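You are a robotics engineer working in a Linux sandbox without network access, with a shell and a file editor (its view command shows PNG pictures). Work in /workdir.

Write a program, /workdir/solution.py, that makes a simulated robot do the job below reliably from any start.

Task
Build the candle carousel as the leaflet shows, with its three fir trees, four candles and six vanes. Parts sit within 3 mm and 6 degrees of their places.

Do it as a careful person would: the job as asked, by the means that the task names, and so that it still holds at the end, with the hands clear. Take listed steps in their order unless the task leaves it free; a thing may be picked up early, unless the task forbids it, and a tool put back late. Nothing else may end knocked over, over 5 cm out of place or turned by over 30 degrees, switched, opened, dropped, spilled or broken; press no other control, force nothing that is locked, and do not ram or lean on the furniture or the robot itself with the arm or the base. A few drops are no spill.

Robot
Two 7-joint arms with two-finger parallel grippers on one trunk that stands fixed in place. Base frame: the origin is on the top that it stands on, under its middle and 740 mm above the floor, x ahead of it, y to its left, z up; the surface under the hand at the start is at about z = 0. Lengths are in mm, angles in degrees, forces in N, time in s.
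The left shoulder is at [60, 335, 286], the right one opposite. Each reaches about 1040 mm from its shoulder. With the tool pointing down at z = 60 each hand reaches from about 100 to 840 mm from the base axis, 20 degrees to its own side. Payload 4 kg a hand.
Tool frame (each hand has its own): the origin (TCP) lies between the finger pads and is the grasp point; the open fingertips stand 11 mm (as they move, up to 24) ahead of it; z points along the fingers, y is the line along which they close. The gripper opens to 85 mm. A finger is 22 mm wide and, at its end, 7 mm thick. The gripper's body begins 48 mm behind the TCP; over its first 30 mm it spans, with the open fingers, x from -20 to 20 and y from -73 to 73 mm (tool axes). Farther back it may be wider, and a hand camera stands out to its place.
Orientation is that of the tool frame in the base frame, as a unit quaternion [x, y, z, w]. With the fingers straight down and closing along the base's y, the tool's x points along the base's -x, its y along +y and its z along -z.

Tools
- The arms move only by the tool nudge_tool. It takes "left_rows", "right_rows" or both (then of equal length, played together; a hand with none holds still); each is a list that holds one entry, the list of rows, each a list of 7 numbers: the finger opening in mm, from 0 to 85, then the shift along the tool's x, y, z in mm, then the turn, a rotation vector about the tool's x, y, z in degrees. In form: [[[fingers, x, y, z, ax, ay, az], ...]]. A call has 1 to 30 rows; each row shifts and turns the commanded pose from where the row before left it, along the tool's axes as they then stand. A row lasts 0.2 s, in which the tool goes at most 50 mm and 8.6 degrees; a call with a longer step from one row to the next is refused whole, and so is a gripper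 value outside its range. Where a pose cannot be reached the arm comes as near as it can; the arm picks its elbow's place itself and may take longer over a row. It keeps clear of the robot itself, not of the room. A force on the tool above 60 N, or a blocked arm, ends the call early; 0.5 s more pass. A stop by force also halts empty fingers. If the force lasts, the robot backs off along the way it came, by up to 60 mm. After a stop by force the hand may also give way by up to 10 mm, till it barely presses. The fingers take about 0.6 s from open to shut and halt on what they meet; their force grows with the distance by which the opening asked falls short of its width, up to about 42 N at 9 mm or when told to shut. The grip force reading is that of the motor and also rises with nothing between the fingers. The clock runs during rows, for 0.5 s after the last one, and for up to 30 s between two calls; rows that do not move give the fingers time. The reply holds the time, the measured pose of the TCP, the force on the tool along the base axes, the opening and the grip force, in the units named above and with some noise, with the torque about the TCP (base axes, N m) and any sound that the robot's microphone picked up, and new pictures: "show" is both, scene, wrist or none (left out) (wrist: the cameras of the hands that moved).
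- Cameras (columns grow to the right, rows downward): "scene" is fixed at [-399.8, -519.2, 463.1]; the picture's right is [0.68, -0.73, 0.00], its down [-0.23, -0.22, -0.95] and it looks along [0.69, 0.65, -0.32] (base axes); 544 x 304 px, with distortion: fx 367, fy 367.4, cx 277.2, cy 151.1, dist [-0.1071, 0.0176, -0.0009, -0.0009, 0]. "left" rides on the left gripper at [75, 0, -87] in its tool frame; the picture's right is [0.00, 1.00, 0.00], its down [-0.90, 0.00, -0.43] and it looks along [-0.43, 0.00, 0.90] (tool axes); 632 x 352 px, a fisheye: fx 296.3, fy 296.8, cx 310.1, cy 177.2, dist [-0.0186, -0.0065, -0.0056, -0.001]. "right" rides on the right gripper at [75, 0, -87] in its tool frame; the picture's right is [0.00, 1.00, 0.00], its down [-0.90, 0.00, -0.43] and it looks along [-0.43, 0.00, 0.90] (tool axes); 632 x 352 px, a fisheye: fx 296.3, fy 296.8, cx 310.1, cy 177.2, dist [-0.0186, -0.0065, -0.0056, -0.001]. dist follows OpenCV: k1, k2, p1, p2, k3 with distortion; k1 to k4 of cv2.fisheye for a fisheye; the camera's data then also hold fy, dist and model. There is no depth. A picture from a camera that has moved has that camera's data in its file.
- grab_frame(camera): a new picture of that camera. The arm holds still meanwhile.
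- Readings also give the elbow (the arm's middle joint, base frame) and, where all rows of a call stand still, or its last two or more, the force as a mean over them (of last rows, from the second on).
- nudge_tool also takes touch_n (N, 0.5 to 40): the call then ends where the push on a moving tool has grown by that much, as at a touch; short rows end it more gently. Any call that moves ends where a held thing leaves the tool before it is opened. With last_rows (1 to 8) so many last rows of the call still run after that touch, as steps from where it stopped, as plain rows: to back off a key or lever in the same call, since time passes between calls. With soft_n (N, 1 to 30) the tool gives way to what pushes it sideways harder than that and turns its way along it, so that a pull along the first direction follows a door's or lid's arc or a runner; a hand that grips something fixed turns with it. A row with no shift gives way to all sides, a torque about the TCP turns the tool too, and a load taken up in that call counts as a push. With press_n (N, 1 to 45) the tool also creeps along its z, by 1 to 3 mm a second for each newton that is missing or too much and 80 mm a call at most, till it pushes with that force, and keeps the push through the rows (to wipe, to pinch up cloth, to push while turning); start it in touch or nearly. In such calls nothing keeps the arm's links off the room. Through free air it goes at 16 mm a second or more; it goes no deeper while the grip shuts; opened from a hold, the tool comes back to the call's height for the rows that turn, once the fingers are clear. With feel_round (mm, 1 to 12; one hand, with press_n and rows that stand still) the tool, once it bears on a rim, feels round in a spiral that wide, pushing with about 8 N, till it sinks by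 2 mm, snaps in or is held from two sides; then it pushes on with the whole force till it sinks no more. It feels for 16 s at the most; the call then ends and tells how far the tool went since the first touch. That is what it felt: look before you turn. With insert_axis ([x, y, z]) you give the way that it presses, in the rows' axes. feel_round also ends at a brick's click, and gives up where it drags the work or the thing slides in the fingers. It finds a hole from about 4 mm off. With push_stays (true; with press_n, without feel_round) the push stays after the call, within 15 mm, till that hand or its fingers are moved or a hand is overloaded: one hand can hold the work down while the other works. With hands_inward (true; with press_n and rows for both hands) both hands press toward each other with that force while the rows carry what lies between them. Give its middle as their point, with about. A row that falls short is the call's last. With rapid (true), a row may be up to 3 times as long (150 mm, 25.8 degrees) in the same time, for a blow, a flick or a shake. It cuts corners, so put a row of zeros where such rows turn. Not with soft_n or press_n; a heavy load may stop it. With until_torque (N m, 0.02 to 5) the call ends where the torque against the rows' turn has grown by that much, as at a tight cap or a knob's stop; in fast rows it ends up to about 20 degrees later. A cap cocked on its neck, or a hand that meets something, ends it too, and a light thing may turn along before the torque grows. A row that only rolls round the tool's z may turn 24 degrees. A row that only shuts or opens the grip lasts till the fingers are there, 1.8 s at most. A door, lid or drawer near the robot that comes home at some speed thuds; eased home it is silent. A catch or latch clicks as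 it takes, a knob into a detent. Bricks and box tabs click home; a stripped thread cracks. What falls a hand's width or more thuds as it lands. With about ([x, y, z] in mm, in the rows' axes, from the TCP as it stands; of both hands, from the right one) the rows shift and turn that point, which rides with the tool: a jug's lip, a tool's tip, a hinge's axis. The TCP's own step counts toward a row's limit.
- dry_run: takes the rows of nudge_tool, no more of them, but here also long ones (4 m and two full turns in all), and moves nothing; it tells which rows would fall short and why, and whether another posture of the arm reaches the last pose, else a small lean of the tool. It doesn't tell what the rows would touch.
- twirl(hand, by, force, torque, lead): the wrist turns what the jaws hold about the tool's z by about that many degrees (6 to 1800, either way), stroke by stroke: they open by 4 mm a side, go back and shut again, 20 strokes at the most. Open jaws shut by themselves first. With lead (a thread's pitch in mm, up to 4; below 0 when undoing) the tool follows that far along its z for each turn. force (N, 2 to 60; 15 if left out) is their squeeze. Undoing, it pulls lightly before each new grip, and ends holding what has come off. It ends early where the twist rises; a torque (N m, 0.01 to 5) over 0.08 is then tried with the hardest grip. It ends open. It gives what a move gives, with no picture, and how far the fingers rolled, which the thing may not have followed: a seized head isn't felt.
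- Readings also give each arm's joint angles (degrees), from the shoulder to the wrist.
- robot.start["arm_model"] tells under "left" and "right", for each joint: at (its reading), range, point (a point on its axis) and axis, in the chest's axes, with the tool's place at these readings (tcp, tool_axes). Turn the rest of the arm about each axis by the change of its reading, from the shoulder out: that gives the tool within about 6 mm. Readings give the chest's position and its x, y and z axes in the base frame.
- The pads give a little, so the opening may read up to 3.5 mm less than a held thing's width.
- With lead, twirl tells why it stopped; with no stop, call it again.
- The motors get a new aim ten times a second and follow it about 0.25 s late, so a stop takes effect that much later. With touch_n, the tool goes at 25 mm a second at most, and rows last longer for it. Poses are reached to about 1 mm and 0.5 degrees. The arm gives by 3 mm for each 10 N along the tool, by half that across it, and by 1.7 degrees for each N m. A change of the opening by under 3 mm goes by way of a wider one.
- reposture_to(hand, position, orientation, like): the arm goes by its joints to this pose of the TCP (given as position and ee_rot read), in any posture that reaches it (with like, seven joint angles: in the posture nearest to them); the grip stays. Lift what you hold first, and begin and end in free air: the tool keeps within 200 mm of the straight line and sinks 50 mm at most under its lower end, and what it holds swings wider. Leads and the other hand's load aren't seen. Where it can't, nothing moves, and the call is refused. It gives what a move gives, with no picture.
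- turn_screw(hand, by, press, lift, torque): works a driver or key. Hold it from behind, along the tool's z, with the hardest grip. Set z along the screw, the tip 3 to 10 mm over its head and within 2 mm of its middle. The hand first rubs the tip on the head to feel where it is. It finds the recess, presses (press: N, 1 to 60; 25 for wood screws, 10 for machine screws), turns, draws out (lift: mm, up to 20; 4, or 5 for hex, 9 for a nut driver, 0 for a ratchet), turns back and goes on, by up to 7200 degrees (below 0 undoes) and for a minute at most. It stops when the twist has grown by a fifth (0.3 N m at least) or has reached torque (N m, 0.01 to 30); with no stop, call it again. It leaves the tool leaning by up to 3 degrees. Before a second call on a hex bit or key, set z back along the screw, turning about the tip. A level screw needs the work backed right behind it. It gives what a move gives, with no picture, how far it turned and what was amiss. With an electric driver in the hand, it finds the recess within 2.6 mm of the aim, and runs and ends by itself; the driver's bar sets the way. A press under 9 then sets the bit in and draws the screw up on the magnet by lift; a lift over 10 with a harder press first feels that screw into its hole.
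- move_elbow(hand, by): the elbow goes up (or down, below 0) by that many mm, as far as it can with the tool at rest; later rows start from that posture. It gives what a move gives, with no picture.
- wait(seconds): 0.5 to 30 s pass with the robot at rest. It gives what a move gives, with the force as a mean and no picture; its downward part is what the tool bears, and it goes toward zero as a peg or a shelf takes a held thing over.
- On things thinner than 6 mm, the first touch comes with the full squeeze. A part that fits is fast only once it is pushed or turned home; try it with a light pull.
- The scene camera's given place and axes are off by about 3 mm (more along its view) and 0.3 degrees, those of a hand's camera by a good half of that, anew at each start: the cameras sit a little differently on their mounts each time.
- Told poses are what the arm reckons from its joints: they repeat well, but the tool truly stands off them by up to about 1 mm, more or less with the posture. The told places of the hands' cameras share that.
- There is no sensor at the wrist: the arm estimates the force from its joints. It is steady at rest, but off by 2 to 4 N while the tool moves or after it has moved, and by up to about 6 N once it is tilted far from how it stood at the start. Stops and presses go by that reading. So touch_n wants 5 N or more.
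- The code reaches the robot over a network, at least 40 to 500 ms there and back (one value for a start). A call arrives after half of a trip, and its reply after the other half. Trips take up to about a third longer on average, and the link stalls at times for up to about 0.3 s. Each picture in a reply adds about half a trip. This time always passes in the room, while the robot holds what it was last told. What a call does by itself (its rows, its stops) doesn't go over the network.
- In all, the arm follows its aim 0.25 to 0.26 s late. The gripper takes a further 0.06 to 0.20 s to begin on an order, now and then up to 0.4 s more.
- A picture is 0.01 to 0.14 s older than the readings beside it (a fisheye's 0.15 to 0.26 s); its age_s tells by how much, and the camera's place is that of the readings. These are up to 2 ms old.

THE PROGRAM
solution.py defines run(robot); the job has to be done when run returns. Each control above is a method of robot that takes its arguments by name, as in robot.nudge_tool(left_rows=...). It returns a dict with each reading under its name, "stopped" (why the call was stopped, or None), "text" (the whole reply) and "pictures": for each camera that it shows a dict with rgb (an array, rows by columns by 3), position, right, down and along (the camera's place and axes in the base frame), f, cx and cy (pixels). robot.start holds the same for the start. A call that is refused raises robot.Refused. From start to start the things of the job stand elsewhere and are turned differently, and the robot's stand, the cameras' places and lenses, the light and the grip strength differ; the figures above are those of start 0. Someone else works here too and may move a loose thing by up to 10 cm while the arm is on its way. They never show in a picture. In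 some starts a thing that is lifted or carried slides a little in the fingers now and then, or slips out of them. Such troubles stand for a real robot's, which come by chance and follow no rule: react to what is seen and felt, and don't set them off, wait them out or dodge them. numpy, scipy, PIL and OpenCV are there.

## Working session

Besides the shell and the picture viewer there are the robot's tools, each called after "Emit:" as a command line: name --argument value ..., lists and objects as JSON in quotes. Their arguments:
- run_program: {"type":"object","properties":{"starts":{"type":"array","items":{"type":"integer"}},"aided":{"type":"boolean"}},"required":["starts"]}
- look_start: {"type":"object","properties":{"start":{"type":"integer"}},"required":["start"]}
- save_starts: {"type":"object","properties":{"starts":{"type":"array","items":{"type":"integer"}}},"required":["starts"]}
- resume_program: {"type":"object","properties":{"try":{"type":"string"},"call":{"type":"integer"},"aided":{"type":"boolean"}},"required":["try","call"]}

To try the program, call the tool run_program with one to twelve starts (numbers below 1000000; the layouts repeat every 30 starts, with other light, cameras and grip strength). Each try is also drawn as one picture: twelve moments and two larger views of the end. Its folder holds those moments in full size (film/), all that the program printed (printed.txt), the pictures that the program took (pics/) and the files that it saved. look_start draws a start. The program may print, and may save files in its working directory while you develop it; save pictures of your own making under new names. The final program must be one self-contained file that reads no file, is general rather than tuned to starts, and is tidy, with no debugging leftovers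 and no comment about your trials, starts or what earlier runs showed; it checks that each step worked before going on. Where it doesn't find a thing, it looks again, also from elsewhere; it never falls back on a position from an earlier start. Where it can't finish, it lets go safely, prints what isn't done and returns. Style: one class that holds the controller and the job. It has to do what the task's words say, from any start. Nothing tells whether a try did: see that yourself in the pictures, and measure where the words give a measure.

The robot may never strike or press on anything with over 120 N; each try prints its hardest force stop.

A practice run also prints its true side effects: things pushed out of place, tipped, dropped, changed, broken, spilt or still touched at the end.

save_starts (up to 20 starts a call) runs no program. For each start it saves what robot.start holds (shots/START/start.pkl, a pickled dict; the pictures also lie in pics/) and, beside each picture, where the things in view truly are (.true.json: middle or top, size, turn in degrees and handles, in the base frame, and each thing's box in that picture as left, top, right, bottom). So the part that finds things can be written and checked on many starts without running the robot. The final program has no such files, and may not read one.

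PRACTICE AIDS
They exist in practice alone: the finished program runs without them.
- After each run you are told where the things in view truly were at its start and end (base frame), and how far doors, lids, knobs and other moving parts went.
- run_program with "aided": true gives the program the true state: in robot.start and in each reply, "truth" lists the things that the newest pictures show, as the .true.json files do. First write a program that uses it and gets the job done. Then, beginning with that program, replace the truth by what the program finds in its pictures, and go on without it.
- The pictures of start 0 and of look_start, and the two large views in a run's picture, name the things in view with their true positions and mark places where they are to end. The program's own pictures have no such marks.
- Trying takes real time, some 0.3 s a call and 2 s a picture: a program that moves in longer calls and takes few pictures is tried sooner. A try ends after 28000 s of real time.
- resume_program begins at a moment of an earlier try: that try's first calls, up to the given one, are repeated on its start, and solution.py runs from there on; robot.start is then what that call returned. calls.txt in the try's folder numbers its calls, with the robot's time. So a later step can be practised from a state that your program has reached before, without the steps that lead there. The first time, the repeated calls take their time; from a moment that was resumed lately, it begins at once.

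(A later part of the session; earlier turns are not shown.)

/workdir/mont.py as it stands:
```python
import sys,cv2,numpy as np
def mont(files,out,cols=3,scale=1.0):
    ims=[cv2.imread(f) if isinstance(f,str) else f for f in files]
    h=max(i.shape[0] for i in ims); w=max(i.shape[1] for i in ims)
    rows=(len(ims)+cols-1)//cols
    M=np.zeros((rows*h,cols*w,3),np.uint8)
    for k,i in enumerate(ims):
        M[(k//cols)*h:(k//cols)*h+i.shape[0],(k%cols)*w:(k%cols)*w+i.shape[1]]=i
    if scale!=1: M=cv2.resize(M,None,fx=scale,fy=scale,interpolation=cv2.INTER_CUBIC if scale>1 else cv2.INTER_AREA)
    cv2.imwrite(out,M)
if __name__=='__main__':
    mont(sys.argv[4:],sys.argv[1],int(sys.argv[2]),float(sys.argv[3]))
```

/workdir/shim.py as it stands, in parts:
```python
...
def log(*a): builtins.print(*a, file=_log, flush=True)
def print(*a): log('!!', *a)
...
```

Emit:
run_program --starts '[46,53,54,55,56,57,58,59]' --aided true

```text
start 46: the program ran to its end; ended at 1935 s after 926 calls; force stops 0; side effects: none; picture: runs/014_start46/film.png
truly, at the start (base frame, mm): carousel base middle [250.0, 251.0, 112.0], turned 86.0 degrees; carousel turntable middle [434.0, 31.0, 17.0], turned -112.0 degrees; wooden fir tree middle [501.0, -212.0, 35.0], turned -116.0 degrees; wooden fir tree middle [586.0, -34.0, 35.0], turned -17.0 degrees; wooden fir tree middle [614.0, -120.0, 35.0], turned -48.0 degrees; brass candle socket middle [423.0, 214.0, 15.0], turned 179.0 degrees; small red candle middle [292.0, 30.0, 47.0], turned -82.0 degrees; brass candle socket middle [90.0, 164.0, 15.0], turned -110.0 degrees; small red candle middle [298.0, -20.0, 47.0], turned -82.0 degrees; brass candle socket middle [126.0, -49.0, 15.0], turned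 -107.0 degrees; small red candle middle [305.0, -69.0, 47.0], turned -82.0 degrees; brass candle socket middle [417.0, -82.0, 15.0], turned -82.0 degrees; small red candle middle [312.0, -119.0, 47.0], turned -82.0 degrees; turned column middle [480.0, 608.0, 55.0], turned -103.0 degrees; fan hub middle [558.0, 601.0, 21.0], turned -5.0 degrees; fan vane middle [596.0, 508.0, 11.0], turned -20.0 degrees
truly, at the end (base frame, mm): carousel base middle [250.0, 252.0, 112.0], turned 86.0 degrees; carousel turntable middle [250.0, 251.0, 49.0], turned -125.0 degrees; wooden fir tree middle [225.0, 216.0, 71.0], turned 29.0 degrees; wooden fir tree middle [232.0, 290.0, 71.0], turned -34.0 degrees; wooden fir tree middle [293.0, 248.0, 71.0], turned 96.0 degrees; brass candle socket middle [310.0, 182.0, 31.0], turned 144.0 degrees; small red candle middle [191.0, 322.0, 63.0], turned -76.0 degrees; brass candle socket middle [320.0, 312.0, 31.0], turned -25.0 degrees; small red candle middle [310.0, 181.0, 63.0], turned -55.0 degrees; brass candle socket middle [190.0, 322.0, 31.0], turned -9.0 degrees; small red candle middle [320.0, 312.0, 63.0], turned 5.0 degrees; brass candle socket middle [179.0, 192.0, 31.0], turned -26.0 degrees; small red candle middle [179.0, 191.0, 63.0], turned 35.0 degrees; turned column middle [249.0, 252.0, 121.0], turned -85.0 degrees; fan hub middle [249.0, 252.0, 197.0], turned -127.0 degrees; fan vane middle [172.0, 261.0, 198.0], turned 173.0 degrees

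start 53: the program ran to its end; ended at 2459 s after 1024 calls; force stops 0; side effects: none; picture: runs/014_start53/film.png
truly, at the start (base frame, mm): carousel base middle [401.0, 143.0, 112.0], turned -91.0 degrees; carousel turntable middle [301.0, -85.0, 17.0], turned -84.0 degrees; wooden fir tree middle [493.0, -293.0, 35.0], turned -175.0 degrees; wooden fir tree middle [690.0, -127.0, 35.0], turned 83.0 degrees; wooden fir tree middle [450.0, -157.0, 35.0], turned 166.0 degrees; brass candle socket middle [172.0, -244.0, 15.0], turned 92.0 degrees; small red candle middle [93.0, 65.0, 47.0], turned -56.0 degrees; brass candle socket middle [266.0, -265.0, 15.0], turned -60.0 degrees; small red candle middle [121.0, 24.0, 47.0], turned -56.0 degrees; brass candle socket middle [480.0, -228.0, 15.0], turned 174.0 degrees; small red candle middle [149.0, -18.0, 47.0], turned -56.0 degrees; brass candle socket middle [505.0, -67.0, 15.0], turned -88.0 degrees; small red candle middle [177.0, -59.0, 47.0], turned -56.0 degrees; turned column middle [656.0, 450.0, 55.0], turned 65.0 degrees; fan hub middle [485.0, 369.0, 21.0], turned -85.0 degrees; fan vane middle [214.0, 558.0, 11.0], turned -173.0 degrees
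truly, at the end (base frame, mm): carousel base middle [402.0, 143.0, 112.0], turned -91.0 degrees; carousel turntable middle [402.0, 143.0, 49.0], turned -27.0 degrees; wooden fir tree middle [361.0, 181.0, 58.0], turned -74.0 degrees; wooden fir tree middle [440.0, 123.0, 71.0], turned 175.0 degrees; wooden fir tree middle [366.0, 120.0, 71.0], turned -100.0 degrees; brass candle socket middle [336.0, 79.0, 31.0], turned -99.0 degrees; small red candle middle [336.0, 79.0, 63.0], turned 4.0 degrees; brass candle socket middle [337.0, 209.0, 31.0], turned 8.0 degrees; small red candle middle [337.0, 209.0, 63.0], turned 33.0 degrees; brass candle socket middle [466.0, 76.0, 31.0], turned 145.0 degrees; small red candle middle [468.0, 207.0, 63.0], turned 3.0 degrees; small red candle middle [467.0, 76.0, 63.0], turned -27.0 degrees; turned column middle [402.0, 143.0, 121.0], turned -2.0 degrees; fan hub middle [402.0, 143.0, 197.0], turned -179.0 degrees; fan vane middle [324.0, 142.0, 198.0], turned -179.0 degrees; fan vane middle [362.0, 210.0, 198.0], turned 121.0 degrees

start 54: the program ran to its end; ended at 951 s after 419 calls; force stops 0; side effects: none; picture: runs/014_start54/film.png
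truly, at the start (base frame, mm): carousel base middle [390.0, -66.0, 112.0], turned -83.0 degrees; carousel turntable middle [460.0, -278.0, 17.0], turned -89.0 degrees; wooden fir tree middle [303.0, -492.0, 35.0], turned 53.0 degrees; wooden fir tree middle [561.0, -423.0, 35.0], turned -134.0 degrees; wooden fir tree middle [74.0, -233.0, 35.0], turned 74.0 degrees; brass candle socket middle [306.0, 105.0, 15.0], turned -67.0 degrees; small red candle middle [257.0, -267.0, 47.0], turned -90.0 degrees; brass candle socket middle [358.0, -344.0, 15.0], turned -32.0 degrees; small red candle middle [257.0, -317.0, 47.0], turned -90.0 degrees; brass candle socket middle [479.0, -395.0, 15.0], turned -172.0 degrees; small red candle middle [257.0, -367.0, 47.0], turned -90.0 degrees; brass candle socket middle [220.0, -166.0, 15.0], turned 56.0 degrees; small red candle middle [258.0, -417.0, 47.0], turned -90.0 degrees; turned column middle [102.0, 215.0, 55.0], turned -57.0 degrees; fan hub middle [185.0, 93.0, 21.0], turned -173.0 degrees; fan vane middle [200.0, 258.0, 11.0], turned 132.0 degrees
truly, at the end (base frame, mm): carousel base middle [390.0, -66.0, 112.0], turned -83.0 degrees; carousel turntable middle [390.0, -65.0, 49.0], turned 37.0 degrees; wooden fir tree middle [425.0, -40.0, 71.0], turned 30.0 degrees; wooden fir tree middle [395.0, -108.0, 71.0], turned 113.0 degrees; wooden fir tree middle [351.0, -48.0, 71.0], turned 172.0 degrees; brass candle socket middle [447.0, 6.0, 31.0], turned 89.0 degrees; small red candle middle [447.0, 5.0, 63.0], turned -83.0 degrees; brass candle socket middle [318.0, -10.0, 31.0], turned 104.0 degrees; small red candle middle [318.0, -10.0, 63.0], turned -83.0 degrees; brass candle socket middle [334.0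, -138.0, 31.0], turned -14.0 degrees; brass candle socket middle [463.0, -123.0, 31.0], turned -1.0 degrees; small red candle middle [334.0, -138.0, 63.0], turned -112.0 degrees; turned column middle [30.0, 233.0, 15.0], turned -99.0 degrees; fan hub middle [185.0, 93.0, 21.0], turned -173.0 degrees; fan vane middle [200.0, 258.0, 11.0], turned 132.0 degrees; fan vane middle [145.0, -62.0, 11.0], turned 115.0 degrees

start 55: the program ran to its end; ended at 1495 s after 805 calls; force stops 0; side effects: none; picture: runs/014_start55/film.png
truly, at the start (base frame, mm): carousel base middle [383.0, 33.0, 112.0], turned -92.0 degrees; carousel turntable middle [445.0, -212.0, 17.0], turned 102.0 degrees; wooden fir tree middle [589.0, -300.0, 35.0], turned 87.0 degrees; wooden fir tree middle [574.0, -243.0, 35.0], turned 159.0 degrees; wooden fir tree middle [410.0, -334.0, 35.0], turned -169.0 degrees; brass candle socket middle [159.0, 100.0, 15.0], turned -1.0 degrees; small red candle middle [281.0, -157.0, 47.0], turned -94.0 degrees; brass candle socket middle [173.0, 26.0, 15.0], turned -35.0 degrees; small red candle middle [278.0, -207.0, 47.0], turned -94.0 degrees; brass candle socket middle [181.0, -37.0, 15.0], turned 38.0 degrees; small red candle middle [275.0, -256.0, 47.0], turned -94.0 degrees; brass candle socket middle [697.0, -339.0, 15.0], turned -69.0 degrees; small red candle middle [272.0, -306.0, 47.0], turned -94.0 degrees; turned column middle [651.0, 311.0, 55.0], turned -104.0 degrees; fan hub middle [479.0, 220.0, 21.0], turned -169.0 degrees; fan vane middle [325.0, 512.0, 11.0], turned 94.0 degrees
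truly, at the end (base frame, mm): carousel base middle [383.0, 33.0, 112.0], turned -92.0 degrees; carousel turntable middle [383.0, 34.0, 49.0], turned 178.0 degrees; wooden fir tree middle [406.0, 71.0, 71.0], turned -154.0 degrees; wooden fir tree middle [346.0, 48.0, 71.0], turned -105.0 degrees; wooden fir tree middle [403.0, -4.0, 71.0], turned 68.0 degrees; brass candle socket middle [321.0, 101.0, 31.0], turned 116.0 degrees; small red candle middle [321.0, 101.0, 63.0], turned -62.0 degrees; brass candle socket middle [451.0, 96.0, 31.0], turned 53.0 degrees; small red candle middle [315.0, -29.0, 63.0], turned -72.0 degrees; brass candle socket middle [446.0, -33.0, 31.0], turned -25.0 degrees; small red candle middle [446.0, -33.0, 63.0], turned -95.0 degrees; brass candle socket middle [315.0, -29.0, 31.0], turned -14.0 degrees; small red candle middle [451.0, 97.0, 63.0], turned -35.0 degrees; turned column middle [383.0, 34.0, 121.0], turned -159.0 degrees; fan hub middle [383.0, 33.0, 197.0], turned -159.0 degrees; fan vane middle [323.0, 82.0, 198.0], turned 141.0 degrees

start 56: the program ran to its end; ended at 1822 s after 878 calls; force stops 0; side effects: none; picture: runs/014_start56/film.png
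truly, at the start (base frame, mm): carousel base middle [361.0, 547.0, 112.0], turned -88.0 degrees; carousel turntable middle [448.0, 339.0, 17.0], turned 100.0 degrees; wooden fir tree middle [190.0, 288.0, 35.0], turned -10.0 degrees; wooden fir tree middle [492.0, 208.0, 35.0], turned 97.0 degrees; wooden fir tree middle [499.0, 115.0, 35.0], turned 25.0 degrees; brass candle socket middle [144.0, 478.0, 15.0], turned 3.0 degrees; small red candle middle [310.0, 379.0, 47.0], turned -84.0 degrees; brass candle socket middle [174.0, 412.0, 15.0], turned -60.0 degrees; small red candle middle [316.0, 329.0, 47.0], turned -84.0 degrees; brass candle socket middle [584.0, 240.0, 15.0], turned -107.0 degrees; small red candle middle [321.0, 279.0, 47.0], turned -84.0 degrees; brass candle socket middle [394.0, 147.0, 15.0], turned -51.0 degrees; small red candle middle [327.0, 229.0, 47.0], turned -84.0 degrees; turned column middle [500.0, 858.0, 55.0], turned 133.0 degrees; fan hub middle [634.0, 869.0, 21.0], turned 44.0 degrees; fan vane middle [146.0, 979.0, 11.0], turned 170.0 degrees
truly, at the end (base frame, mm): carousel base middle [361.0, 547.0, 112.0], turned -88.0 degrees; carousel turntable middle [361.0, 547.0, 49.0], turned 130.0 degrees; wooden fir tree middle [404.0, 554.0, 71.0], turned 30.0 degrees; wooden fir tree middle [346.0, 506.0, 71.0], turned -30.0 degrees; wooden fir tree middle [334.0, 580.0, 71.0], turned 47.0 degrees; brass candle socket middle [424.0, 615.0, 31.0], turned -21.0 degrees; small red candle middle [299.0, 478.0, 63.0], turned 35.0 degrees; brass candle socket middle [428.0, 484.0, 31.0], turned -120.0 degrees; small red candle middle [424.0, 615.0, 63.0], turned -78.0 degrees; brass candle socket middle [293.0, 610.0,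 31.0], turned 106.0 degrees; small red candle middle [428.0, 484.0, 63.0], turned -83.0 degrees; brass candle socket middle [299.0, 478.0, 31.0], turned 102.0 degrees; small red candle middle [293.0, 610.0, 63.0], turned 7.0 degrees; turned column middle [361.0, 546.0, 121.0], turned 97.0 degrees; fan hub middle [360.0, 546.0, 197.0], turned 2.0 degrees; fan vane middle [438.0, 548.0, 198.0], turned 2.0 degrees

start 57: the program ran to its end; ended at 1627 s after 737 calls; force stops 0; side effects: none; picture: runs/014_start57/film.png
truly, at the start (base frame, mm): carousel base middle [398.0, 188.0, 112.0], turned -96.0 degrees; carousel turntable middle [390.0, -53.0, 17.0], turned -94.0 degrees; wooden fir tree middle [553.0, -180.0, 35.0], turned -116.0 degrees; wooden fir tree middle [368.0, -172.0, 35.0], turned -6.0 degrees; wooden fir tree middle [198.0, -229.0, 35.0], turned -6.0 degrees; brass candle socket middle [106.0, -71.0, 15.0], turned 52.0 degrees; small red candle middle [257.0, -1.0, 47.0], turned -85.0 degrees; brass candle socket middle [446.0, -187.0, 15.0], turned 164.0 degrees; small red candle middle [261.0, -51.0, 47.0], turned -85.0 degrees; brass candle socket middle [92.0, -234.0, 15.0], turned 19.0 degrees; small red candle middle [265.0, -101.0, 47.0], turned -85.0 degrees; brass candle socket middle [463.0, -274.0, 15.0], turned -143.0 degrees; small red candle middle [270.0, -150.0, 47.0], turned -85.0 degrees; turned column middle [348.0, 512.0, 55.0], turned -75.0 degrees; fan hub middle [629.0, 463.0, 21.0], turned 48.0 degrees; fan vane middle [137.0, 205.0, 11.0], turned 108.0 degrees
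truly, at the end (base frame, mm): carousel base middle [398.0, 188.0, 112.0], turned -96.0 degrees; carousel turntable middle [398.0, 188.0, 49.0], turned -66.0 degrees; wooden fir tree middle [415.0, 149.0, 71.0], turned 57.0 degrees; wooden fir tree middle [354.0, 193.0, 71.0], turned 78.0 degrees; wooden fir tree middle [424.0, 223.0, 71.0], turned 48.0 degrees; brass candle socket middle [469.0, 247.0, 31.0], turned 75.0 degrees; small red candle middle [457.0, 117.0, 63.0], turned -30.0 degrees; brass candle socket middle [457.0, 117.0, 31.0], turned 80.0 degrees; small red candle middle [326.0, 129.0, 63.0], turned -91.0 degrees; brass candle socket middle [327.0, 129.0, 31.0], turned 162.0 degrees; small red candle middle [470.0, 247.0, 63.0], turned 30.0 degrees; brass candle socket middle [339.0, 260.0, 31.0], turned -149.0 degrees; small red candle middle [339.0, 260.0, 63.0], turned 30.0 degrees; turned column middle [398.0, 188.0, 121.0], turned -107.0 degrees; fan hub middle [398.0, 188.0, 197.0], turned -4.0 degrees; fan vane middle [475.0, 183.0, 198.0], turned -4.0 degrees

start 58: the program ran to its end; ended at 2772 s after 1062 calls; force stops 0; side effects: none; picture: runs/014_start58/film.png
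truly, at the start (base frame, mm): carousel base middle [357.0, -14.0, 112.0], turned -90.0 degrees; carousel turntable middle [412.0, -245.0, 17.0], turned -89.0 degrees; wooden fir tree middle [558.0, -254.0, 35.0], turned 61.0 degrees; wooden fir tree middle [591.0, -431.0, 35.0], turned -131.0 degrees; wooden fir tree middle [81.0, -220.0, 35.0], turned -142.0 degrees; brass candle socket middle [159.0, -41.0, 15.0], turned 138.0 degrees; small red candle middle [219.0, -237.0, 47.0], turned -67.0 degrees; brass candle socket middle [405.0, -436.0, 15.0], turned -8.0 degrees; small red candle middle [239.0, -283.0, 47.0], turned -67.0 degrees; brass candle socket middle [503.0, -344.0, 15.0], turned -86.0 degrees; small red candle middle [259.0, -329.0, 47.0], turned -67.0 degrees; brass candle socket middle [211.0, -167.0, 15.0], turned 92.0 degrees; small red candle middle [278.0, -375.0, 47.0], turned -67.0 degrees; turned column middle [380.0, 379.0, 55.0], turned -174.0 degrees; fan hub middle [601.0, 278.0, 21.0], turned 175.0 degrees; fan vane middle [266.0, 399.0, 11.0], turned 164.0 degrees
truly, at the end (base frame, mm): carousel base middle [357.0, -14.0, 112.0], turned -90.0 degrees; carousel turntable middle [357.0, -15.0, 49.0], turned -120.0 degrees; wooden fir tree middle [335.0, -52.0, 71.0], turned 46.0 degrees; wooden fir tree middle [336.0, 23.0, 71.0], turned -81.0 degrees; brass candle socket middle [292.0, -80.0, 31.0], turned 26.0 degrees; small red candle middle [422.0, 50.0, 63.0], turned -37.0 degrees; brass candle socket middle [292.0, 51.0, 31.0], turned 82.0 degrees; small red candle middle [292.0, 51.0, 63.0], turned -37.0 degrees; brass candle socket middle [423.0, -80.0, 31.0], turned -87.0 degrees; small red candle middle [293.0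, -80.0, 63.0], turned -138.0 degrees; brass candle socket middle [422.0, 50.0, 31.0], turned -173.0 degrees; small red candle middle [423.0, -81.0, 63.0], turned -67.0 degrees; turned column middle [357.0, -15.0, 121.0], turned -174.0 degrees; fan hub middle [280.0, 1.0, 50.0], turned 80.0 degrees; fan vane middle [266.0, 399.0, 11.0], turned 164.0 degrees; fan vane middle [190.0, 52.0, 11.0], turned -89.0 degrees

start 59: the program ran to its end; ended at 2476 s after 1080 calls; force stops 0; side effects: none; picture: runs/014_start59/film.png
truly, at the start (base frame, mm): carousel base middle [327.0, 88.0, 112.0], turned -92.0 degrees; carousel turntable middle [388.0, -131.0, 17.0], turned -103.0 degrees; wooden fir tree middle [611.0, -187.0, 35.0], turned 71.0 degrees; wooden fir tree middle [391.0, -295.0, 35.0], turned 73.0 degrees; wooden fir tree middle [399.0, -365.0, 35.0], turned -72.0 degrees; brass candle socket middle [268.0, -185.0, 15.0], turned -156.0 degrees; small red candle middle [166.0, -27.0, 47.0], turned -103.0 degrees; brass candle socket middle [283.0, -295.0, 15.0], turned 148.0 degrees; small red candle middle [155.0, -76.0, 47.0], turned -103.0 degrees; brass candle socket middle [481.0, -275.0, 15.0], turned -140.0 degrees; small red candle middle [144.0, -124.0, 47.0], turned -103.0 degrees; brass candle socket middle [33.0, -242.0, 15.0], turned 59.0 degrees; small red candle middle [133.0, -173.0, 47.0], turned -103.0 degrees; turned column middle [442.0, 422.0, 55.0], turned -42.0 degrees; fan hub middle [454.0, 310.0, 21.0], turned -90.0 degrees; fan vane middle [147.0, 481.0, 11.0], turned -138.0 degrees
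truly, at the end (base frame, mm): carousel base middle [328.0, 88.0, 112.0], turned -92.0 degrees; carousel turntable middle [328.0, 87.0, 49.0], turned -60.0 degrees; wooden fir tree middle [349.0, 50.0, 71.0], turned 132.0 degrees; wooden fir tree middle [305.0, 18.0, 51.0], turned -100.0 degrees; wooden fir tree middle [349.0, 125.0, 71.0], turned -101.0 degrees; brass candle socket middle [261.0, 24.0, 31.0], turned 168.0 degrees; small red candle middle [259.0, 45.0, 50.0], turned -57.0 degrees; brass candle socket middle [391.0, 20.0, 31.0], turned -97.0 degrees; small red candle middle [392.0, 20.0, 63.0], turned -44.0 degrees; brass candle socket middle [395.0, 151.0, 31.0], turned -79.0 degrees; small red candle middle [395.0, 151.0, 63.0], turned -14.0 degrees; small red candle middle [259.0, 161.0, 64.0], turned -13.0 degrees; turned column middle [327.0, 87.0, 121.0], turned -143.0 degrees; fan hub middle [247.0, 121.0, 50.0], turned -88.0 degrees; fan vane middle [147.0, 481.0, 11.0], turned -138.0 degrees; fan vane middle [247.0, 316.0, 29.0], turned -84.0 degrees
```

```bash
cd /workdir; cat st.py; for s in 46 55 56 57; do echo "== $s"; grep -h "^!!\|^DROP\|^END\|SEEK got" runs/014_start$s/log.txt | cut -c1-130; done
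```

```text
import re,sys,glob,numpy as np
def A(s): return np.array(s.split(),float)
for d in sorted(sum([glob.glob('runs/%s*/log.txt'%a.replace(':','_start')) for a in sys.argv[1:] if a[0]!='-'],[])):
    print('==',d.split('/')[1]);c=0;last='';n=0;hops=[];ref=0;seen={};meet=0;sd=0
    for l in open(d):
        m=re.match(r'  c(\d+)',l)
        if m: c=m.group(1)
        if 'held thing left the tool;' in l or re.match(r'!! Setback: the \w+ left the|!! nopick',l): continue
        l=re.sub(r'(?<=\S) +',' ',l)
        if re.search('passed its|blocked|!!arm',l): print(l.rstrip()[:170])
        m=re.match(r' (grip|locate) (.*) merit (\S+) .* d \[(.*?)\] \[(.*?)\]',l)
        if m and (np.linalg.norm(A(m[4]))>(3.5 if m[1]=='grip' else 6) or np.linalg.norm(A(m[5])*(1,1,m[2]=='vane' or m[1]!='grip'))>5 or float(m[3])<.45): print(' ',c,m[1],m[2],m[3],A(m[4]),A(m[5]))
        m=re.match(r' LOWERED (\S+) height (\S+) calls (\d+)',l)
        if m:
            n+=1
            if abs(float(m[2].replace('None','0')))>2.5 or int(m[3])>7: hops.append('%s@%s:%s/%s'%(m[1],c,m[2],m[3]))
        m=re.match(r' found (\D+) (\S+)',l)
        if m and float(m[2])<.35 and m[1]!='leaflet': print(l.rstrip())
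        if l.startswith('!! refused it found'): ref+=1
        elif l.startswith('SEEK') and ' got ' not in l: pass
        elif l.startswith('!!') and seen.setdefault(l,[]).append(1) is None and len(seen[l])>3: pass
        elif l.startswith('!!') or l.startswith('SEEK') or l.startswith('LAY') or l.startswith('DROP'): print(' ',c,l.rstrip()[:170])
        meet+=l.startswith('MEET');sd+=l.startswith('SETD')
        if l.startswith('END'): print(' ',l.strip(),'| in',n,'meet',meet,'setd',sd,'ref',ref,*hops)
== 46
!! Setback: the tree left the left hand
!! Setback: the left hand did not get to its goal: stopped (left hand): the held thing left the tool; the commanded pose is now th
SEEK got 0.54 [316.2  50.   21.3] [-139.3   79.   180. ]  cpu 3
DROP socket [125.7 -49.7  51.6] [-0.1 -0.2 -0.2]
!! Setback: the socket left the right hand
SEEK got 0.75 [125.  -48.7   0.4] [ 0.  0. -0.]  cpu 5
DROP candle [289.5  30.   72.5] [ 0.2 -0.   0.2]
!! Setback: the candle left the left hand
SEEK got 0.80 [288.5  30.5   8.4] [ 0. -0. -0.]  cpu 4
DROP column [246.7 258.6 258.4] [-93.6  -0.    0.2]
!! Setback: the column left the left hand
!! Setback: the left hand did not get to its goal: 
SEEK got 0.74 [155.3 421.6  15.3] [84.2 90.   0. ]  cpu 6
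DROP column [249.6 250.6 258.4] [-93.6  -0.1   0.1]
!! Setback: the column left the right hand
SEEK got 0.76 [111.6 490.8  15.4] [66. 90.  0.]  cpu 4
DROP hub [557.4 600.8  54.5] [-4.9 -0.2  0. ]
!! Setback: the hub left the left hand
SEEK got 0.77 [556.7 602.    0.5] [-4.6  0.   0. ]  cpu 20
!! inspected: least 0.31 tree, highest 2.1 socket vanes [182.4 183.  181.4 182.6 181.4 182.5]
!! The carousel is built.
END 1935 s sim, 1775 s real, 926 calls
== 55
DROP carried candle [304.9 -95.7  93.5] [14.1  0.  -0.3]
!! Setback: the candle left the right hand
SEEK got 0.76 [305.1 -96.    0.5] [ 0. -0. -0.]  cpu 2
DROP hub [363.   26.  287.5] [-1.4 -0.2 -0. ]
!! Setback: the hub left the left hand
SEEK got 0.66 [196.1 315.2  39.2] [ 54.3  34.  180. ]  cpu 32
!! refused it found no way there; nothing moved [ 58.3  57.    0.4  38.2 -13.9  85.   23.4] [77.6 67.7  0.  29.9 -9.3 80.1 18.9] [
!! Setback: the right hand did not get to its goal: 
!! Setback: the right hand did not get to its goal: 
!! refused it found no way there; nothing moved [  58.6   46.9    1.5   40.1   -8.1   75.2 -119.8] [  77.5   67.9    0.    29.5   
!! inspected: least 0.37 tree, highest 2.3 socket vanes [179.9 182.  182.6 180.3 181.8 181.1]
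!! The carousel is built.
END 1495 s sim, 1503 s real, 805 calls
== 56
DROP turntable [447.8 338.5  35.7] [-20.4   0.1   0. ]
!! Setback: the turntable left the left hand
SEEK got 0.82 [449.2 339.6   0.5] [-22.4  -0.    0. ]  cpu 24
DROP carried tree [320.  567.1 126.6] [128.6   0.1  -0.1]
!! Setback: the tree left the left hand
SEEK got 0.59 [319.2 567.4  43.8] [0. 0. 0.]  cpu 2
DROP carried tree [376.7 475.9  90.7] [-122.9    2.     5.3]
!! Setback: the tree left the left hand
SEEK got 0.59 [485.6 346.8  20.9] [-144.5   79.  -180. ]  cpu 2
DROP candle [310.7 378.1  71.4] [-0.   0.2 -0. ]
!! Setback: the candle left the left hand
SEEK got 0.79 [311.2 380.3   8.5] [ 0. -0. -0.]  cpu 4
DROP column [370.  540.8 271.5] [32.2  0.6  0.2]
!! Setback: the column left the left hand
!! Setback: the left hand did not get to its goal: 
SEEK got 0.59 [442.6 531.4  52. ] [103.4  67.2 151.9]  cpu 8
DROP column [451.1 269.   20.2] [-90.1  -0.1   0. ]
!! Setback: the column left the left hand
SEEK got 0.78 [450.5 270.3  -0.1] [ 0. -0.  0.]  cpu 3
!! inspected: least 0.60 socket, highest 2.0 socket vanes [183.2 183.  181.7 183.  182.7 182.7]
!! The carousel is built.
END 1822 s sim, 1689 s real, 878 calls
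== 57
DROP socket [ 463.3 -273.9   51.9] [-0.2  0.   0. ]
!! Setback: the socket left the right hand
SEEK got 0.79 [ 463.2 -274.9   -0.5] [ 0.  0. -0.]  cpu 5
DROP column [399.3 184.8 245.9] [-35.2  -0.2   0. ]
!! Setback: the column left the left hand
!! Setback: the left hand did not get to its goal: 
SEEK got 0.76 [398.1 187.7  65.9] [-5.4 -0.  -0. ] seated cpu 2
!! inspected: least 0.54 socket, highest 1.3 socket vanes [182.  181.8 182.2 181.  182.7 182.4]
!! The carousel is built.
END 1626 s sim, 1533 s real, 737 calls
```

```bash
cd /workdir && for s in 53 54 58 59; do echo "== $s"; grep -n "^!!\|^DROP\|^END\|SEEK got\|LAYD" runs/014_start$s/log.txt | cut -c1-110 | head -48; done
```

```text
== 53
472:DROP hub [404.2 134.6 260.8] [-30.4   0.    0. ]
475:!! Setback: the hub left the left hand
495:SEEK got 0.79 [ 523.9 -109.    39.7] [  46.   34. -180.]  cpu 28
528:DROP carried hub [502.  -70.5 115. ] [ 107.9    5.9 -102. ]
531:!! Setback: the hub left the right hand
544:SEEK got 0.59 [528.  -30.9  40. ] [ 178.   34. -180.]  cpu 33
545:!! nopick hub [528.  -30.9  40. ] [ 178.   34. -180.]
552:!! SHOVE hub [528.  -30.9  40. ] [ 178.   34. -180.] True cpu 5
576:SEEK got 0.76 [478.9 -79.   -1. ] [22.1 -0.   0. ]  cpu 32
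714:DROP vane [325.  316.4  57.6] [133.3  -5.  -82. ]
717:!! Setback: the vane left the left hand
736:SEEK got 0.84 [328.1 306.8   4.8] [112.9  -5.1 -82. ]  cpu 12
1141:!! Setback: the tree is not where it should be
1158:SEEK got 0.48 [393.3 189.2  65.2] [ 12.6  79.  180. ]  cpu 2
1159:!! nopick tree [393.3 189.2  65.2] [ 12.6  79.  180. ]
1160:!! SHOVE tree [393.3 189.2  65.2] [ 12.6  79.  180. ] False cpu 12
1161:!! Setback: no hand can get at the tree
1174:SEEK got 0.51 [393.1 189.6  65.5] [  13.1   79.  -180. ]  cpu 2
1175:!! nopick tree [393.1 189.6  65.5] [  13.1   79.  -180. ]
1176:!! SHOVE tree [393.1 189.6  65.5] [  13.1   79.  -180. ] False cpu 12
1177:!! Setback: no hand can get at the tree
1190:SEEK got 0.53 [393.  189.4  65.2] [  12.9   79.  -180. ]  cpu 2
1191:!! nopick tree [393.  189.4  65.2] [  12.9   79.  -180. ]
1192:!! SHOVE tree [393.  189.4  65.2] [  12.9   79.  -180. ] False cpu 13
1193:!! Setback: no hand can get at the tree
1206:SEEK got 0.52 [393.1 189.3  65. ] [  12.6   79.  -180. ]  cpu 2
1207:!! nopick tree [393.1 189.3  65. ] [  12.6   79.  -180. ]
1208:!! SHOVE tree [393.1 189.3  65. ] [  12.6   79.  -180. ] False cpu 11
1209:!! Setback: no hand can get at the tree
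1222:SEEK got 0.43 [393.2 189.7  65. ] [ -3.6  79.5 163.6]  cpu 2
1223:!! nopick tree [393.2 189.7  65. ] [ -3.6  79.5 163.6]
1224:!! SHOVE tree [393.2 189.7  65. ] [ -3.6  79.5 163.6] False cpu 11
1225:!! Setback: no hand can get at the tree
1238:SEEK got 0.52 [393.2 189.5  65.8] [  12.8   79.  -180. ]  cpu 2
1239:!! nopick tree [393.2 189.5  65.8] [  12.8   79.  -180. ]
1240:!! SHOVE tree [393.2 189.5  65.8] [  12.8   79.  -180. ] False cpu 11
1241:!! Setback: no hand can get at the tree
1254:SEEK got 0.49 [393.  189.4  65.6] [ 12.8  79.  180. ]  cpu 2
1255:!! nopick tree [393.  189.4  65.6] [ 12.8  79.  180. ]
1256:!! SHOVE tree [393.  189.4  65.6] [ 12.8  79.  180. ] False cpu 12
1257:!! Setback: no hand can get at the tree
1270:SEEK got 0.51 [393.3 189.2  65.4] [  12.5   79.  -180. ]  cpu 2
1271:!! nopick tree [393.3 189.2  65.4] [  12.5   79.  -180. ]
1272:!! SHOVE tree [393.3 189.2  65.4] [  12.5   79.  -180. ] False cpu 11
1273:!! Setback: no hand can get at the tree
1286:SEEK got 0.50 [393.2 189.4  65.5] [ 12.8  79.  180. ]  cpu 2
1287:!! nopick tree [393.2 189.4  65.5] [ 12.8  79.  180. ]
1288:!! SHOVE tree [393.2 189.4  65.5] [ 12.8  79.  180. ] False cpu 11
== 54
67:DROP turntable [ 460.3 -277.9   91.7] [31.1  0.   0.2]
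70:!! Setback: the turntable left the right hand
86:SEEK got 0.82 [ 460.2 -277.7    0.5] [31.4  0.  -0. ]  cpu 23
98:!! Setback: the right hand did not get hold of the turntable
115:SEEK got 0.82 [ 401.3 -268.7   -0.2] [27.3 -0.  -0. ]  cpu 24
186:DROP tree [ 561.  -424.2   53.8] [ 0.1 -0.   0.1]
189:!! Setback: the tree left the right hand
203:SEEK got 0.71 [ 561.  -424.     0.4] [ 0. -0.  0.]  cpu 3
245:DROP tree [ 560.4 -424.1   36.3] [0.1 0.2 0.1]
248:!! Setback: the tree left the right hand
262:SEEK got 0.60 [ 534.1 -434.4   21.3] [  22.3   79.  -180. ]  cpu 3
552:DROP column [103.2 216.4  32.3] [-0.1 -0.2  0. ]
555:!! Setback: the column left the left hand
573:SEEK got 0.81 [ 83.3 224.9  14.9] [171.1  90.    0. ]  cpu 7
582:!! Setback: there is no free way for the left hand
587:!! Setback: there is no free way for the left hand
593:!! Setback: there is no free way for the left hand
598:!! Setback: there is no free way for the left hand
603:!! Setback: there is no free way for the left hand
608:!! Setback: there is no free way for the left hand
613:!! Setback: there is no free way for the left hand
618:!! Setback: there is no free way for the left hand
623:!! Setback: there is no free way for the left hand
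628:!! Setback: there is no free way for the left hand
633:!! Setback: there is no free way for the left hand
638:!! Setback: there is no free way for the left hand
643:!! Setback: there is no free way for the left hand
648:!! Setback: there is no free way for the left hand
649:!! Not done: 1 x column, 1 x hub, 6 x vane not in place.
650:END 951 s sim, 1102 s real, 419 calls
== 58
68:DROP turntable [ 410.9 -246.9   36.7] [31.3  0.   0.1]
71:!! Setback: the turntable left the right hand
87:SEEK got 0.82 [ 410.2 -245.7    0.3] [31.5  0.  -0. ]  cpu 25
221:!! Setback: the right hand did not get hold of the socket
248:SEEK got 0.72 [ 152.6 -139.9   -0.8] [-0. -0.  0.]  cpu 5
447:DROP candle [ 258.2 -329.4   48.5] [-0.1 -0.3  0.2]
450:!! Setback: the candle left the right hand
477:SEEK got 0.76 [ 257.  -329.1    8.9] [ 0.  0. -0.]  cpu 4
592:DROP hub [352.5 -12.9 247.2] [-89.9  -0.2  -0. ]
595:!! Setback: the hub left the left hand
652:!! Setback: the hub is not to be seen
700:!! Setback: the hub is not to be seen
748:!! Setback: the hub is not to be seen
796:!! Setback: the hub is not to be seen
844:!! Setback: the hub is not to be seen
892:!! Setback: the hub is not to be seen
940:!! Setback: the hub is not to be seen
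988:!! Setback: the hub is not to be seen
1036:!! Setback: the hub is not to be seen
1084:!! Setback: the hub is not to be seen
1132:!! Setback: the hub is not to be seen
1180:!! Setback: the hub is not to be seen
1228:!! Setback: the hub is not to be seen
1276:!! Setback: the hub is not to be seen
1279:!! Not done: 1 x hub, 6 x vane not in place.
1280:END 2772 s sim, 2602 s real, 1062 calls
== 59
279:!! Setback: there is no free way for the right hand
329:DROP candle [165.8 -26.7  24.4] [-0.3 -0.1  0.1]
464:DROP column [441.2 422.6  33.2] [-0.3  0.2  0.3]
467:!! Setback: the column left the left hand
483:SEEK got 0.74 [442.3 423.    0.7] [-0. -0.  0.]  cpu 3
532:DROP hub [319.3  91.1 260.6] [-121.2   -0.1   -0.2]
535:!! Setback: the hub left the left hand
585:SEEK got 0.18 [241.5 129.5  40.1] [-23.4  83.6 178.6]  cpu 56
593:!! Setback: there is no free way for the left hand
598:!! Setback: there is no free way for the left hand
600:!! SHOVE hub [241.5 129.5  40.1] [-23.4  83.6 178.6] False cpu 0
609:!! Setback: the hub is not where it should be
659:SEEK got 0.21 [243.7 120.8  52.9] [-33.3  71.5 179.2]  cpu 38
661:!! SHOVE hub [243.7 120.8  52.9] [-33.3  71.5 179.2] False cpu 0
672:!! Setback: the hub is not where it should be
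726:SEEK got 0.19 [243.5 120.5  53.7] [ -18.6   71.5 -167.5]  cpu 38
728:!! SHOVE hub [243.5 120.5  53.7] [ -18.6   71.5 -167.5] False cpu 0
739:!! Setback: the hub is not where it should be
793:SEEK got 0.18 [243.6 120.6  52.5] [ -31.    72.  -178.4]  cpu 41
795:!! SHOVE hub [243.6 120.6  52.5] [ -31.    72.  -178.4] False cpu 0
806:!! Setback: the hub is not where it should be
860:SEEK got 0.21 [243.8 120.5  53.7] [ -28.4   73.2 -176.8]  cpu 39
862:!! SHOVE hub [243.8 120.5  53.7] [ -28.4   73.2 -176.8] False cpu 0
873:!! Setback: the hub is not where it should be
927:SEEK got 0.20 [243.5 120.2  53.1] [-37.3  73.7 175.2]  cpu 42
929:!! SHOVE hub [243.5 120.2  53.1] [-37.3  73.7 175.2] False cpu 0
940:!! Setback: the hub is not where it should be
994:SEEK got 0.20 [243.6 120.1  53. ] [ -18.9   71.5 -166.9]  cpu 43
996:!! SHOVE hub [243.6 120.1  53. ] [ -18.9   71.5 -166.9] False cpu 0
1005:!! Setback: the hub is not where it should be
1055:SEEK got 0.20 [243.6 120.5  52.5] [-34.8  73.2 178.3]  cpu 39
1057:!! SHOVE hub [243.6 120.5  52.5] [-34.8  73.2 178.3] False cpu 0
1068:!! Setback: the hub is not where it should be
1122:SEEK got 0.22 [241.3 129.3  39.7] [158.7  90.    0. ]  cpu 42
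1124:!! SHOVE hub [241.3 129.3  39.7] [158.7  90.    0. ] False cpu 0
1133:!! Setback: the hub is not where it should be
1182:SEEK got 0.19 [243.7 120.5  52.3] [-34.9  71.5 177.8]  cpu 40
1184:!! SHOVE hub [243.7 120.5  52.3] [-34.9  71.5 177.8] False cpu 0
1195:!! Setback: the hub is not where it should be
1249:SEEK got 0.19 [243.4 120.8  54.6] [-31.7  71.1 173.9]  cpu 38
1251:!! SHOVE hub [243.4 120.8  54.6] [-31.7  71.1 173.9] False cpu 0
1262:!! Setback: the hub is not where it should be
1314:SEEK got 0.20 [243.7 120.3  53.7] [-38.   72.8 173.4]  cpu 38
1316:!! SHOVE hub [243.7 120.3  53.7] [-38.   72.8 173.4] False cpu 0
1327:!! Setback: the hub is not where it should be
1333:!! Not done: 1 x hub, 6 x vane not in place.
1334:END 2476 s sim, 2403 s real, 1080 calls
```

```bash
cd /workdir && cat > nat.py <<'E'
import glob,re,sys
n=0
for f in sorted(sum([glob.glob('runs/%s*/log.txt'%a) for a in sys.argv[1:]],[])):
    L=open(f).read().split('\n');n+=1
    for i,l in enumerate(L):
        if re.match(r'!! Setback: the \w+ left the',l) and not any(x.startswith('DROP') for x in L[i-4:i]):
            j=max(k for k in range(i) if re.match('PICK|PUT|MEET|SETD|LAYD',L[k]))
            print(f[5:16],l[16:22],L[j][:5],'+%d'%(i-j),re.sub(' +',' ',L[i-2])[:48],'|',re.sub(' +',' ',L[i-1])[:70])
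print(n)
E
python3 nat.py 008 009 010 011 012 013 014; sed -n 573,600p runs/014_start54/log.txt | cut -c1-200
```

```text
010_start33 tree l PUT t +2 PUT tree left [361.6 169. 87.6] [-119.5 19.5 -17 |  c62 156s l rep [361.6 169. 145.6] err [ 37.8 -79.8 -6.3] F [-0.3 -0.1
012_start33 column PICK  +10  c287 596s l gl [644. 559. 121.5] err [-0.2 -0.3 |  c288 598s l gl [644. 559. 201.5] err [-0.5 -0.3 0.8] F [0.1 0.1 0.3] 
012_start41 vane l PICK  +11  c289 664s r gl [172.2 121. 28.7] err [-0.3 -0.8 |  c290 665s r gl [172.2 121. 98.7] err [-0.4 -0.9 0.5] F [ 0.2 0.9 -1.6
012_start41 vane l PICK  +10  c569 1343s l gl [159.7 311.5 27. ] err [ 0.1 -0 |  c570 1344s l gl [159.7 311.5 97. ] err [-0.4 -0.3 1.4] F [ 1.3 -1.6 -
012_start42 column PICK  +9  c257 513s l gl [699.5 249.5 119.1] err [-0.2 -0 |  c258 515s l gl [699.5 249.5 199.1] err [-0.1 -1. 0.1] F [-0.9 -1.1 1.
012_start44 column PICK  +9  c281 587s l gl [386.5 199.7 122.1] err [ 0.1 0. |  c282 589s l gl [386.5 199.7 202.1] err [ 0.2 -0.4 0.6] F [ 0.4 0. -1.
013_start41 socket PICK  +15  c171 392s l gl [ 236.5 -147.4 40.7] err [ 0.5 - |  c172 393s l gl [ 236.5 -147.4 110.7] err [ 0.3 0.1 -0.7] F [ 0.4 -0.9
013_start41 socket PICK  +15  c205 476s l gl [ 164.7 -217.4 41.2] err [ 0.1 - |  c206 478s l gl [ 164.7 -217.4 111.2] err [ 0. -0.5 -0.3] F [1.2 0. 0.
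013_start41 vane l PICK  +13  c833 1771s l gl [166.9 311. 27.4] err [-0. 0.4  |  c834 1772s l gl [166.9 311. 97.4] err [0.2 0.5 0.2] F [ 1.7 -1.4 -1.1
013_start41 vane l MEET  +3  c1046 2261s r rep [ 458.5 -184.7 131.5] err [ 0 |  c1047 2265s r rep [ 449.5 -197.9 120.8] err [ 0.7 -0.5 0.6] F [ 0.2 0
013_start50 hub le PUT h +3  c397 733s l rep [588.6 584.9 246.6] err [ 0.1 - |  drift 257 [-26.4 41. -1.7 57.8 1.4 81.2 95.2] [ -9.4 5.7 0. 89.7 -0.1
013_start51 column PUT c +2 PUT column left [350.3 86.7 180.2] [ 68.7 36.3 - |  c344 663s l rep [255. 226.1 240.8] err [ 0.4 -0.3 0.3] F [-1.3 -1.1 -
014_start46 tree l PUT t +2 PUT tree left [298. 248.9 89.1] [ -4.9 19.1 179. |  c65 165s l rep [547.5 -13.5 143.5] err [-0.2 0.1 -0.1] F [ 1.8 -0.8 2
41
SEEK got 0.81 [ 83.3 224.9  14.9] [171.1  90.    0. ]  cpu 7
PICK column [ 83.3 224.9  14.9] left grip 5 [-26.4 242.   25.5] [ 171.1   40.  -180. ] cost 3.0 cpu 2.7
  c415 921s l gl  [250.   66.6 310. ] err [0.4 0.1 0.1] F [-0.3  1.6  0.2] gap 49.9  
 noroute left [  64.1   19.     0.3   88.1   10.5   95.4 -155. ] [168.6  30.6   0.  135.7  16.2  53.    5.9] [(7, -82)] arm 124 goal 476
 noroute left [  64.1   19.     0.3   88.1   10.5   95.4 -155. ] [168.6  30.6   0.  135.7  16.2  53.    5.9] [(7, -82)] arm 124 goal 476
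  c416 929s l rep  [382.2  85.3 399. ] err [ 0.2  0.2 -0.1] F [ 0.6  0.5 -0.5] gap 49.9  
  c417 933s l rep  [483.9 184.4 546.6] err [0.5 0.5 0.1] F [-1.3 -0.2 -1.3] gap 49.9  
  c418 936s l rep  [484.4 330.  732.3] err [-0.1  0.2  0.3] F [-1.5  1.  -0.5] gap 49.9  
 noroute left [  0.2 -14.9   0.3  69.8   0.1  62.2   0.1] [168.6  30.6   0.  135.7  16.2  53.    5.9] [(6, 14), (7, -79)] arm 152 goal 476
!! Setback: there is no free way for the left hand
PICK column [ 83.3 224.9  14.9] left grip 4 [-28.3 242.3  23.1] [ -8.9 -54.  180. ] cost 3.6 cpu 2.2
 noroute left [  0.2 -14.9   0.3  69.8   0.1  62.2   0.1] [150.1  46.9 -30.  127.4  27.6  71.2 162. ] [(6, 7), (7, -80)] arm 140 goal 392
 noroute left [  0.2 -14.9   0.3  69.8   0.1  62.2   0.1] [150.1  46.9 -30.  127.4  27.6  71.2 162. ] [(6, 7), (7, -80)] arm 140 goal 392
 noroute left [  0.2 -14.9   0.3  69.8   0.1  62.2   0.1] [150.1  46.9 -30.  127.4  27.6  71.2 162. ] [(6, 7), (7, -80)] arm 140 goal 392
!! Setback: there is no free way for the left hand
PICK column [ 83.3 224.9  14.9] left grip 4 [-28.3 242.3  23.1] [ -8.9 -54.  180. ] cost 3.6 cpu 4.6
  c419 951s l gl  [484.4 330.  732.3] err [-0.1  0.4  0.5] F [0.5 2.3 0.1] gap 0.0  
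 noroute left [  0.2 -14.9   0.3  69.8   0.1  62.2   0.1] [ 165.5   35.7   30.   133.   -17.3   53.6 -159.6] [(6, 4), (7, -80), (11, 17)] arm 173 goal 418
 noroute left [  0.2 -14.9   0.3  69.8   0.1  62.2   0.1] [ 165.5   35.7   30.   133.   -17.3   53.6 -159.6] [(6, 4), (7, -80), (11, 17)] arm 173 goal 418
 noroute left [  0.2 -14.9   0.3  69.8   0.1  62.2   0.1] [ 165.5   35.7   30.   133.   -17.3   53.6 -159.6] [(6, 4), (7, -80), (11, 17)] arm 173 goal 418
!! Setback: there is no free way for the left hand
PICK column [ 83.3 224.9  14.9] left grip 4 [-28.3 242.3  23.1] [ -8.9 -54.  180. ] cost 3.6 cpu 5.3
 noroute left [  0.2 -14.9   0.3  69.8   0.1  62.2   0.1] [ 165.5   35.7   30.   133.   -17.3   53.6 -159.6] [(6, 4), (7, -80), (11, 17)] arm 173 goal 418
 noroute left [  0.2 -14.9   0.3  69.8   0.1  62.2   0.1] [ 165.5   35.7   30.   133.   -17.3   53.6 -159.6] [(6, 4), (7, -80), (11, 17)] arm 173 goal 418
 noroute left [  0.2 -14.9   0.3  69.8   0.1  62.2   0.1] [ 165.5   35.7   30.   133.   -17.3   53.6 -159.6] [(6, 4), (7, -80), (11, 17)] arm 173 goal 418
!! Setback: there is no free way for the left hand
PICK column [ 83.3 224.9  14.9] left grip 4 [-28.3 242.3  23.1] [ -8.9 -54.  180. ] cost 3.6 cpu 5.7
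 noroute left [  0.2 -14.9   0.3  69.8   0.1  62.2   0.1] [ 165.5   35.7   30.   133.   -17.3   53.6 -159.6] [(6, 4), (7, -80), (11, 17)] arm 173 goal 418
```

```bash
cd /workdir && a=$(sed -n 595,615p runs/014_start58/log.txt | grep look | head -3 | sed 's/ *c\([0-9]*\).*/\1/'); b=$(sed -n 535,555p runs/014_start59/log.txt | grep look | head -3 | sed 's/ *c\([0-9]*\).*/\1/'); echo $a $b; python3 vw.py 014:58 -zr $a 014:59 $b
```

```text
442 449 382 385 387
```

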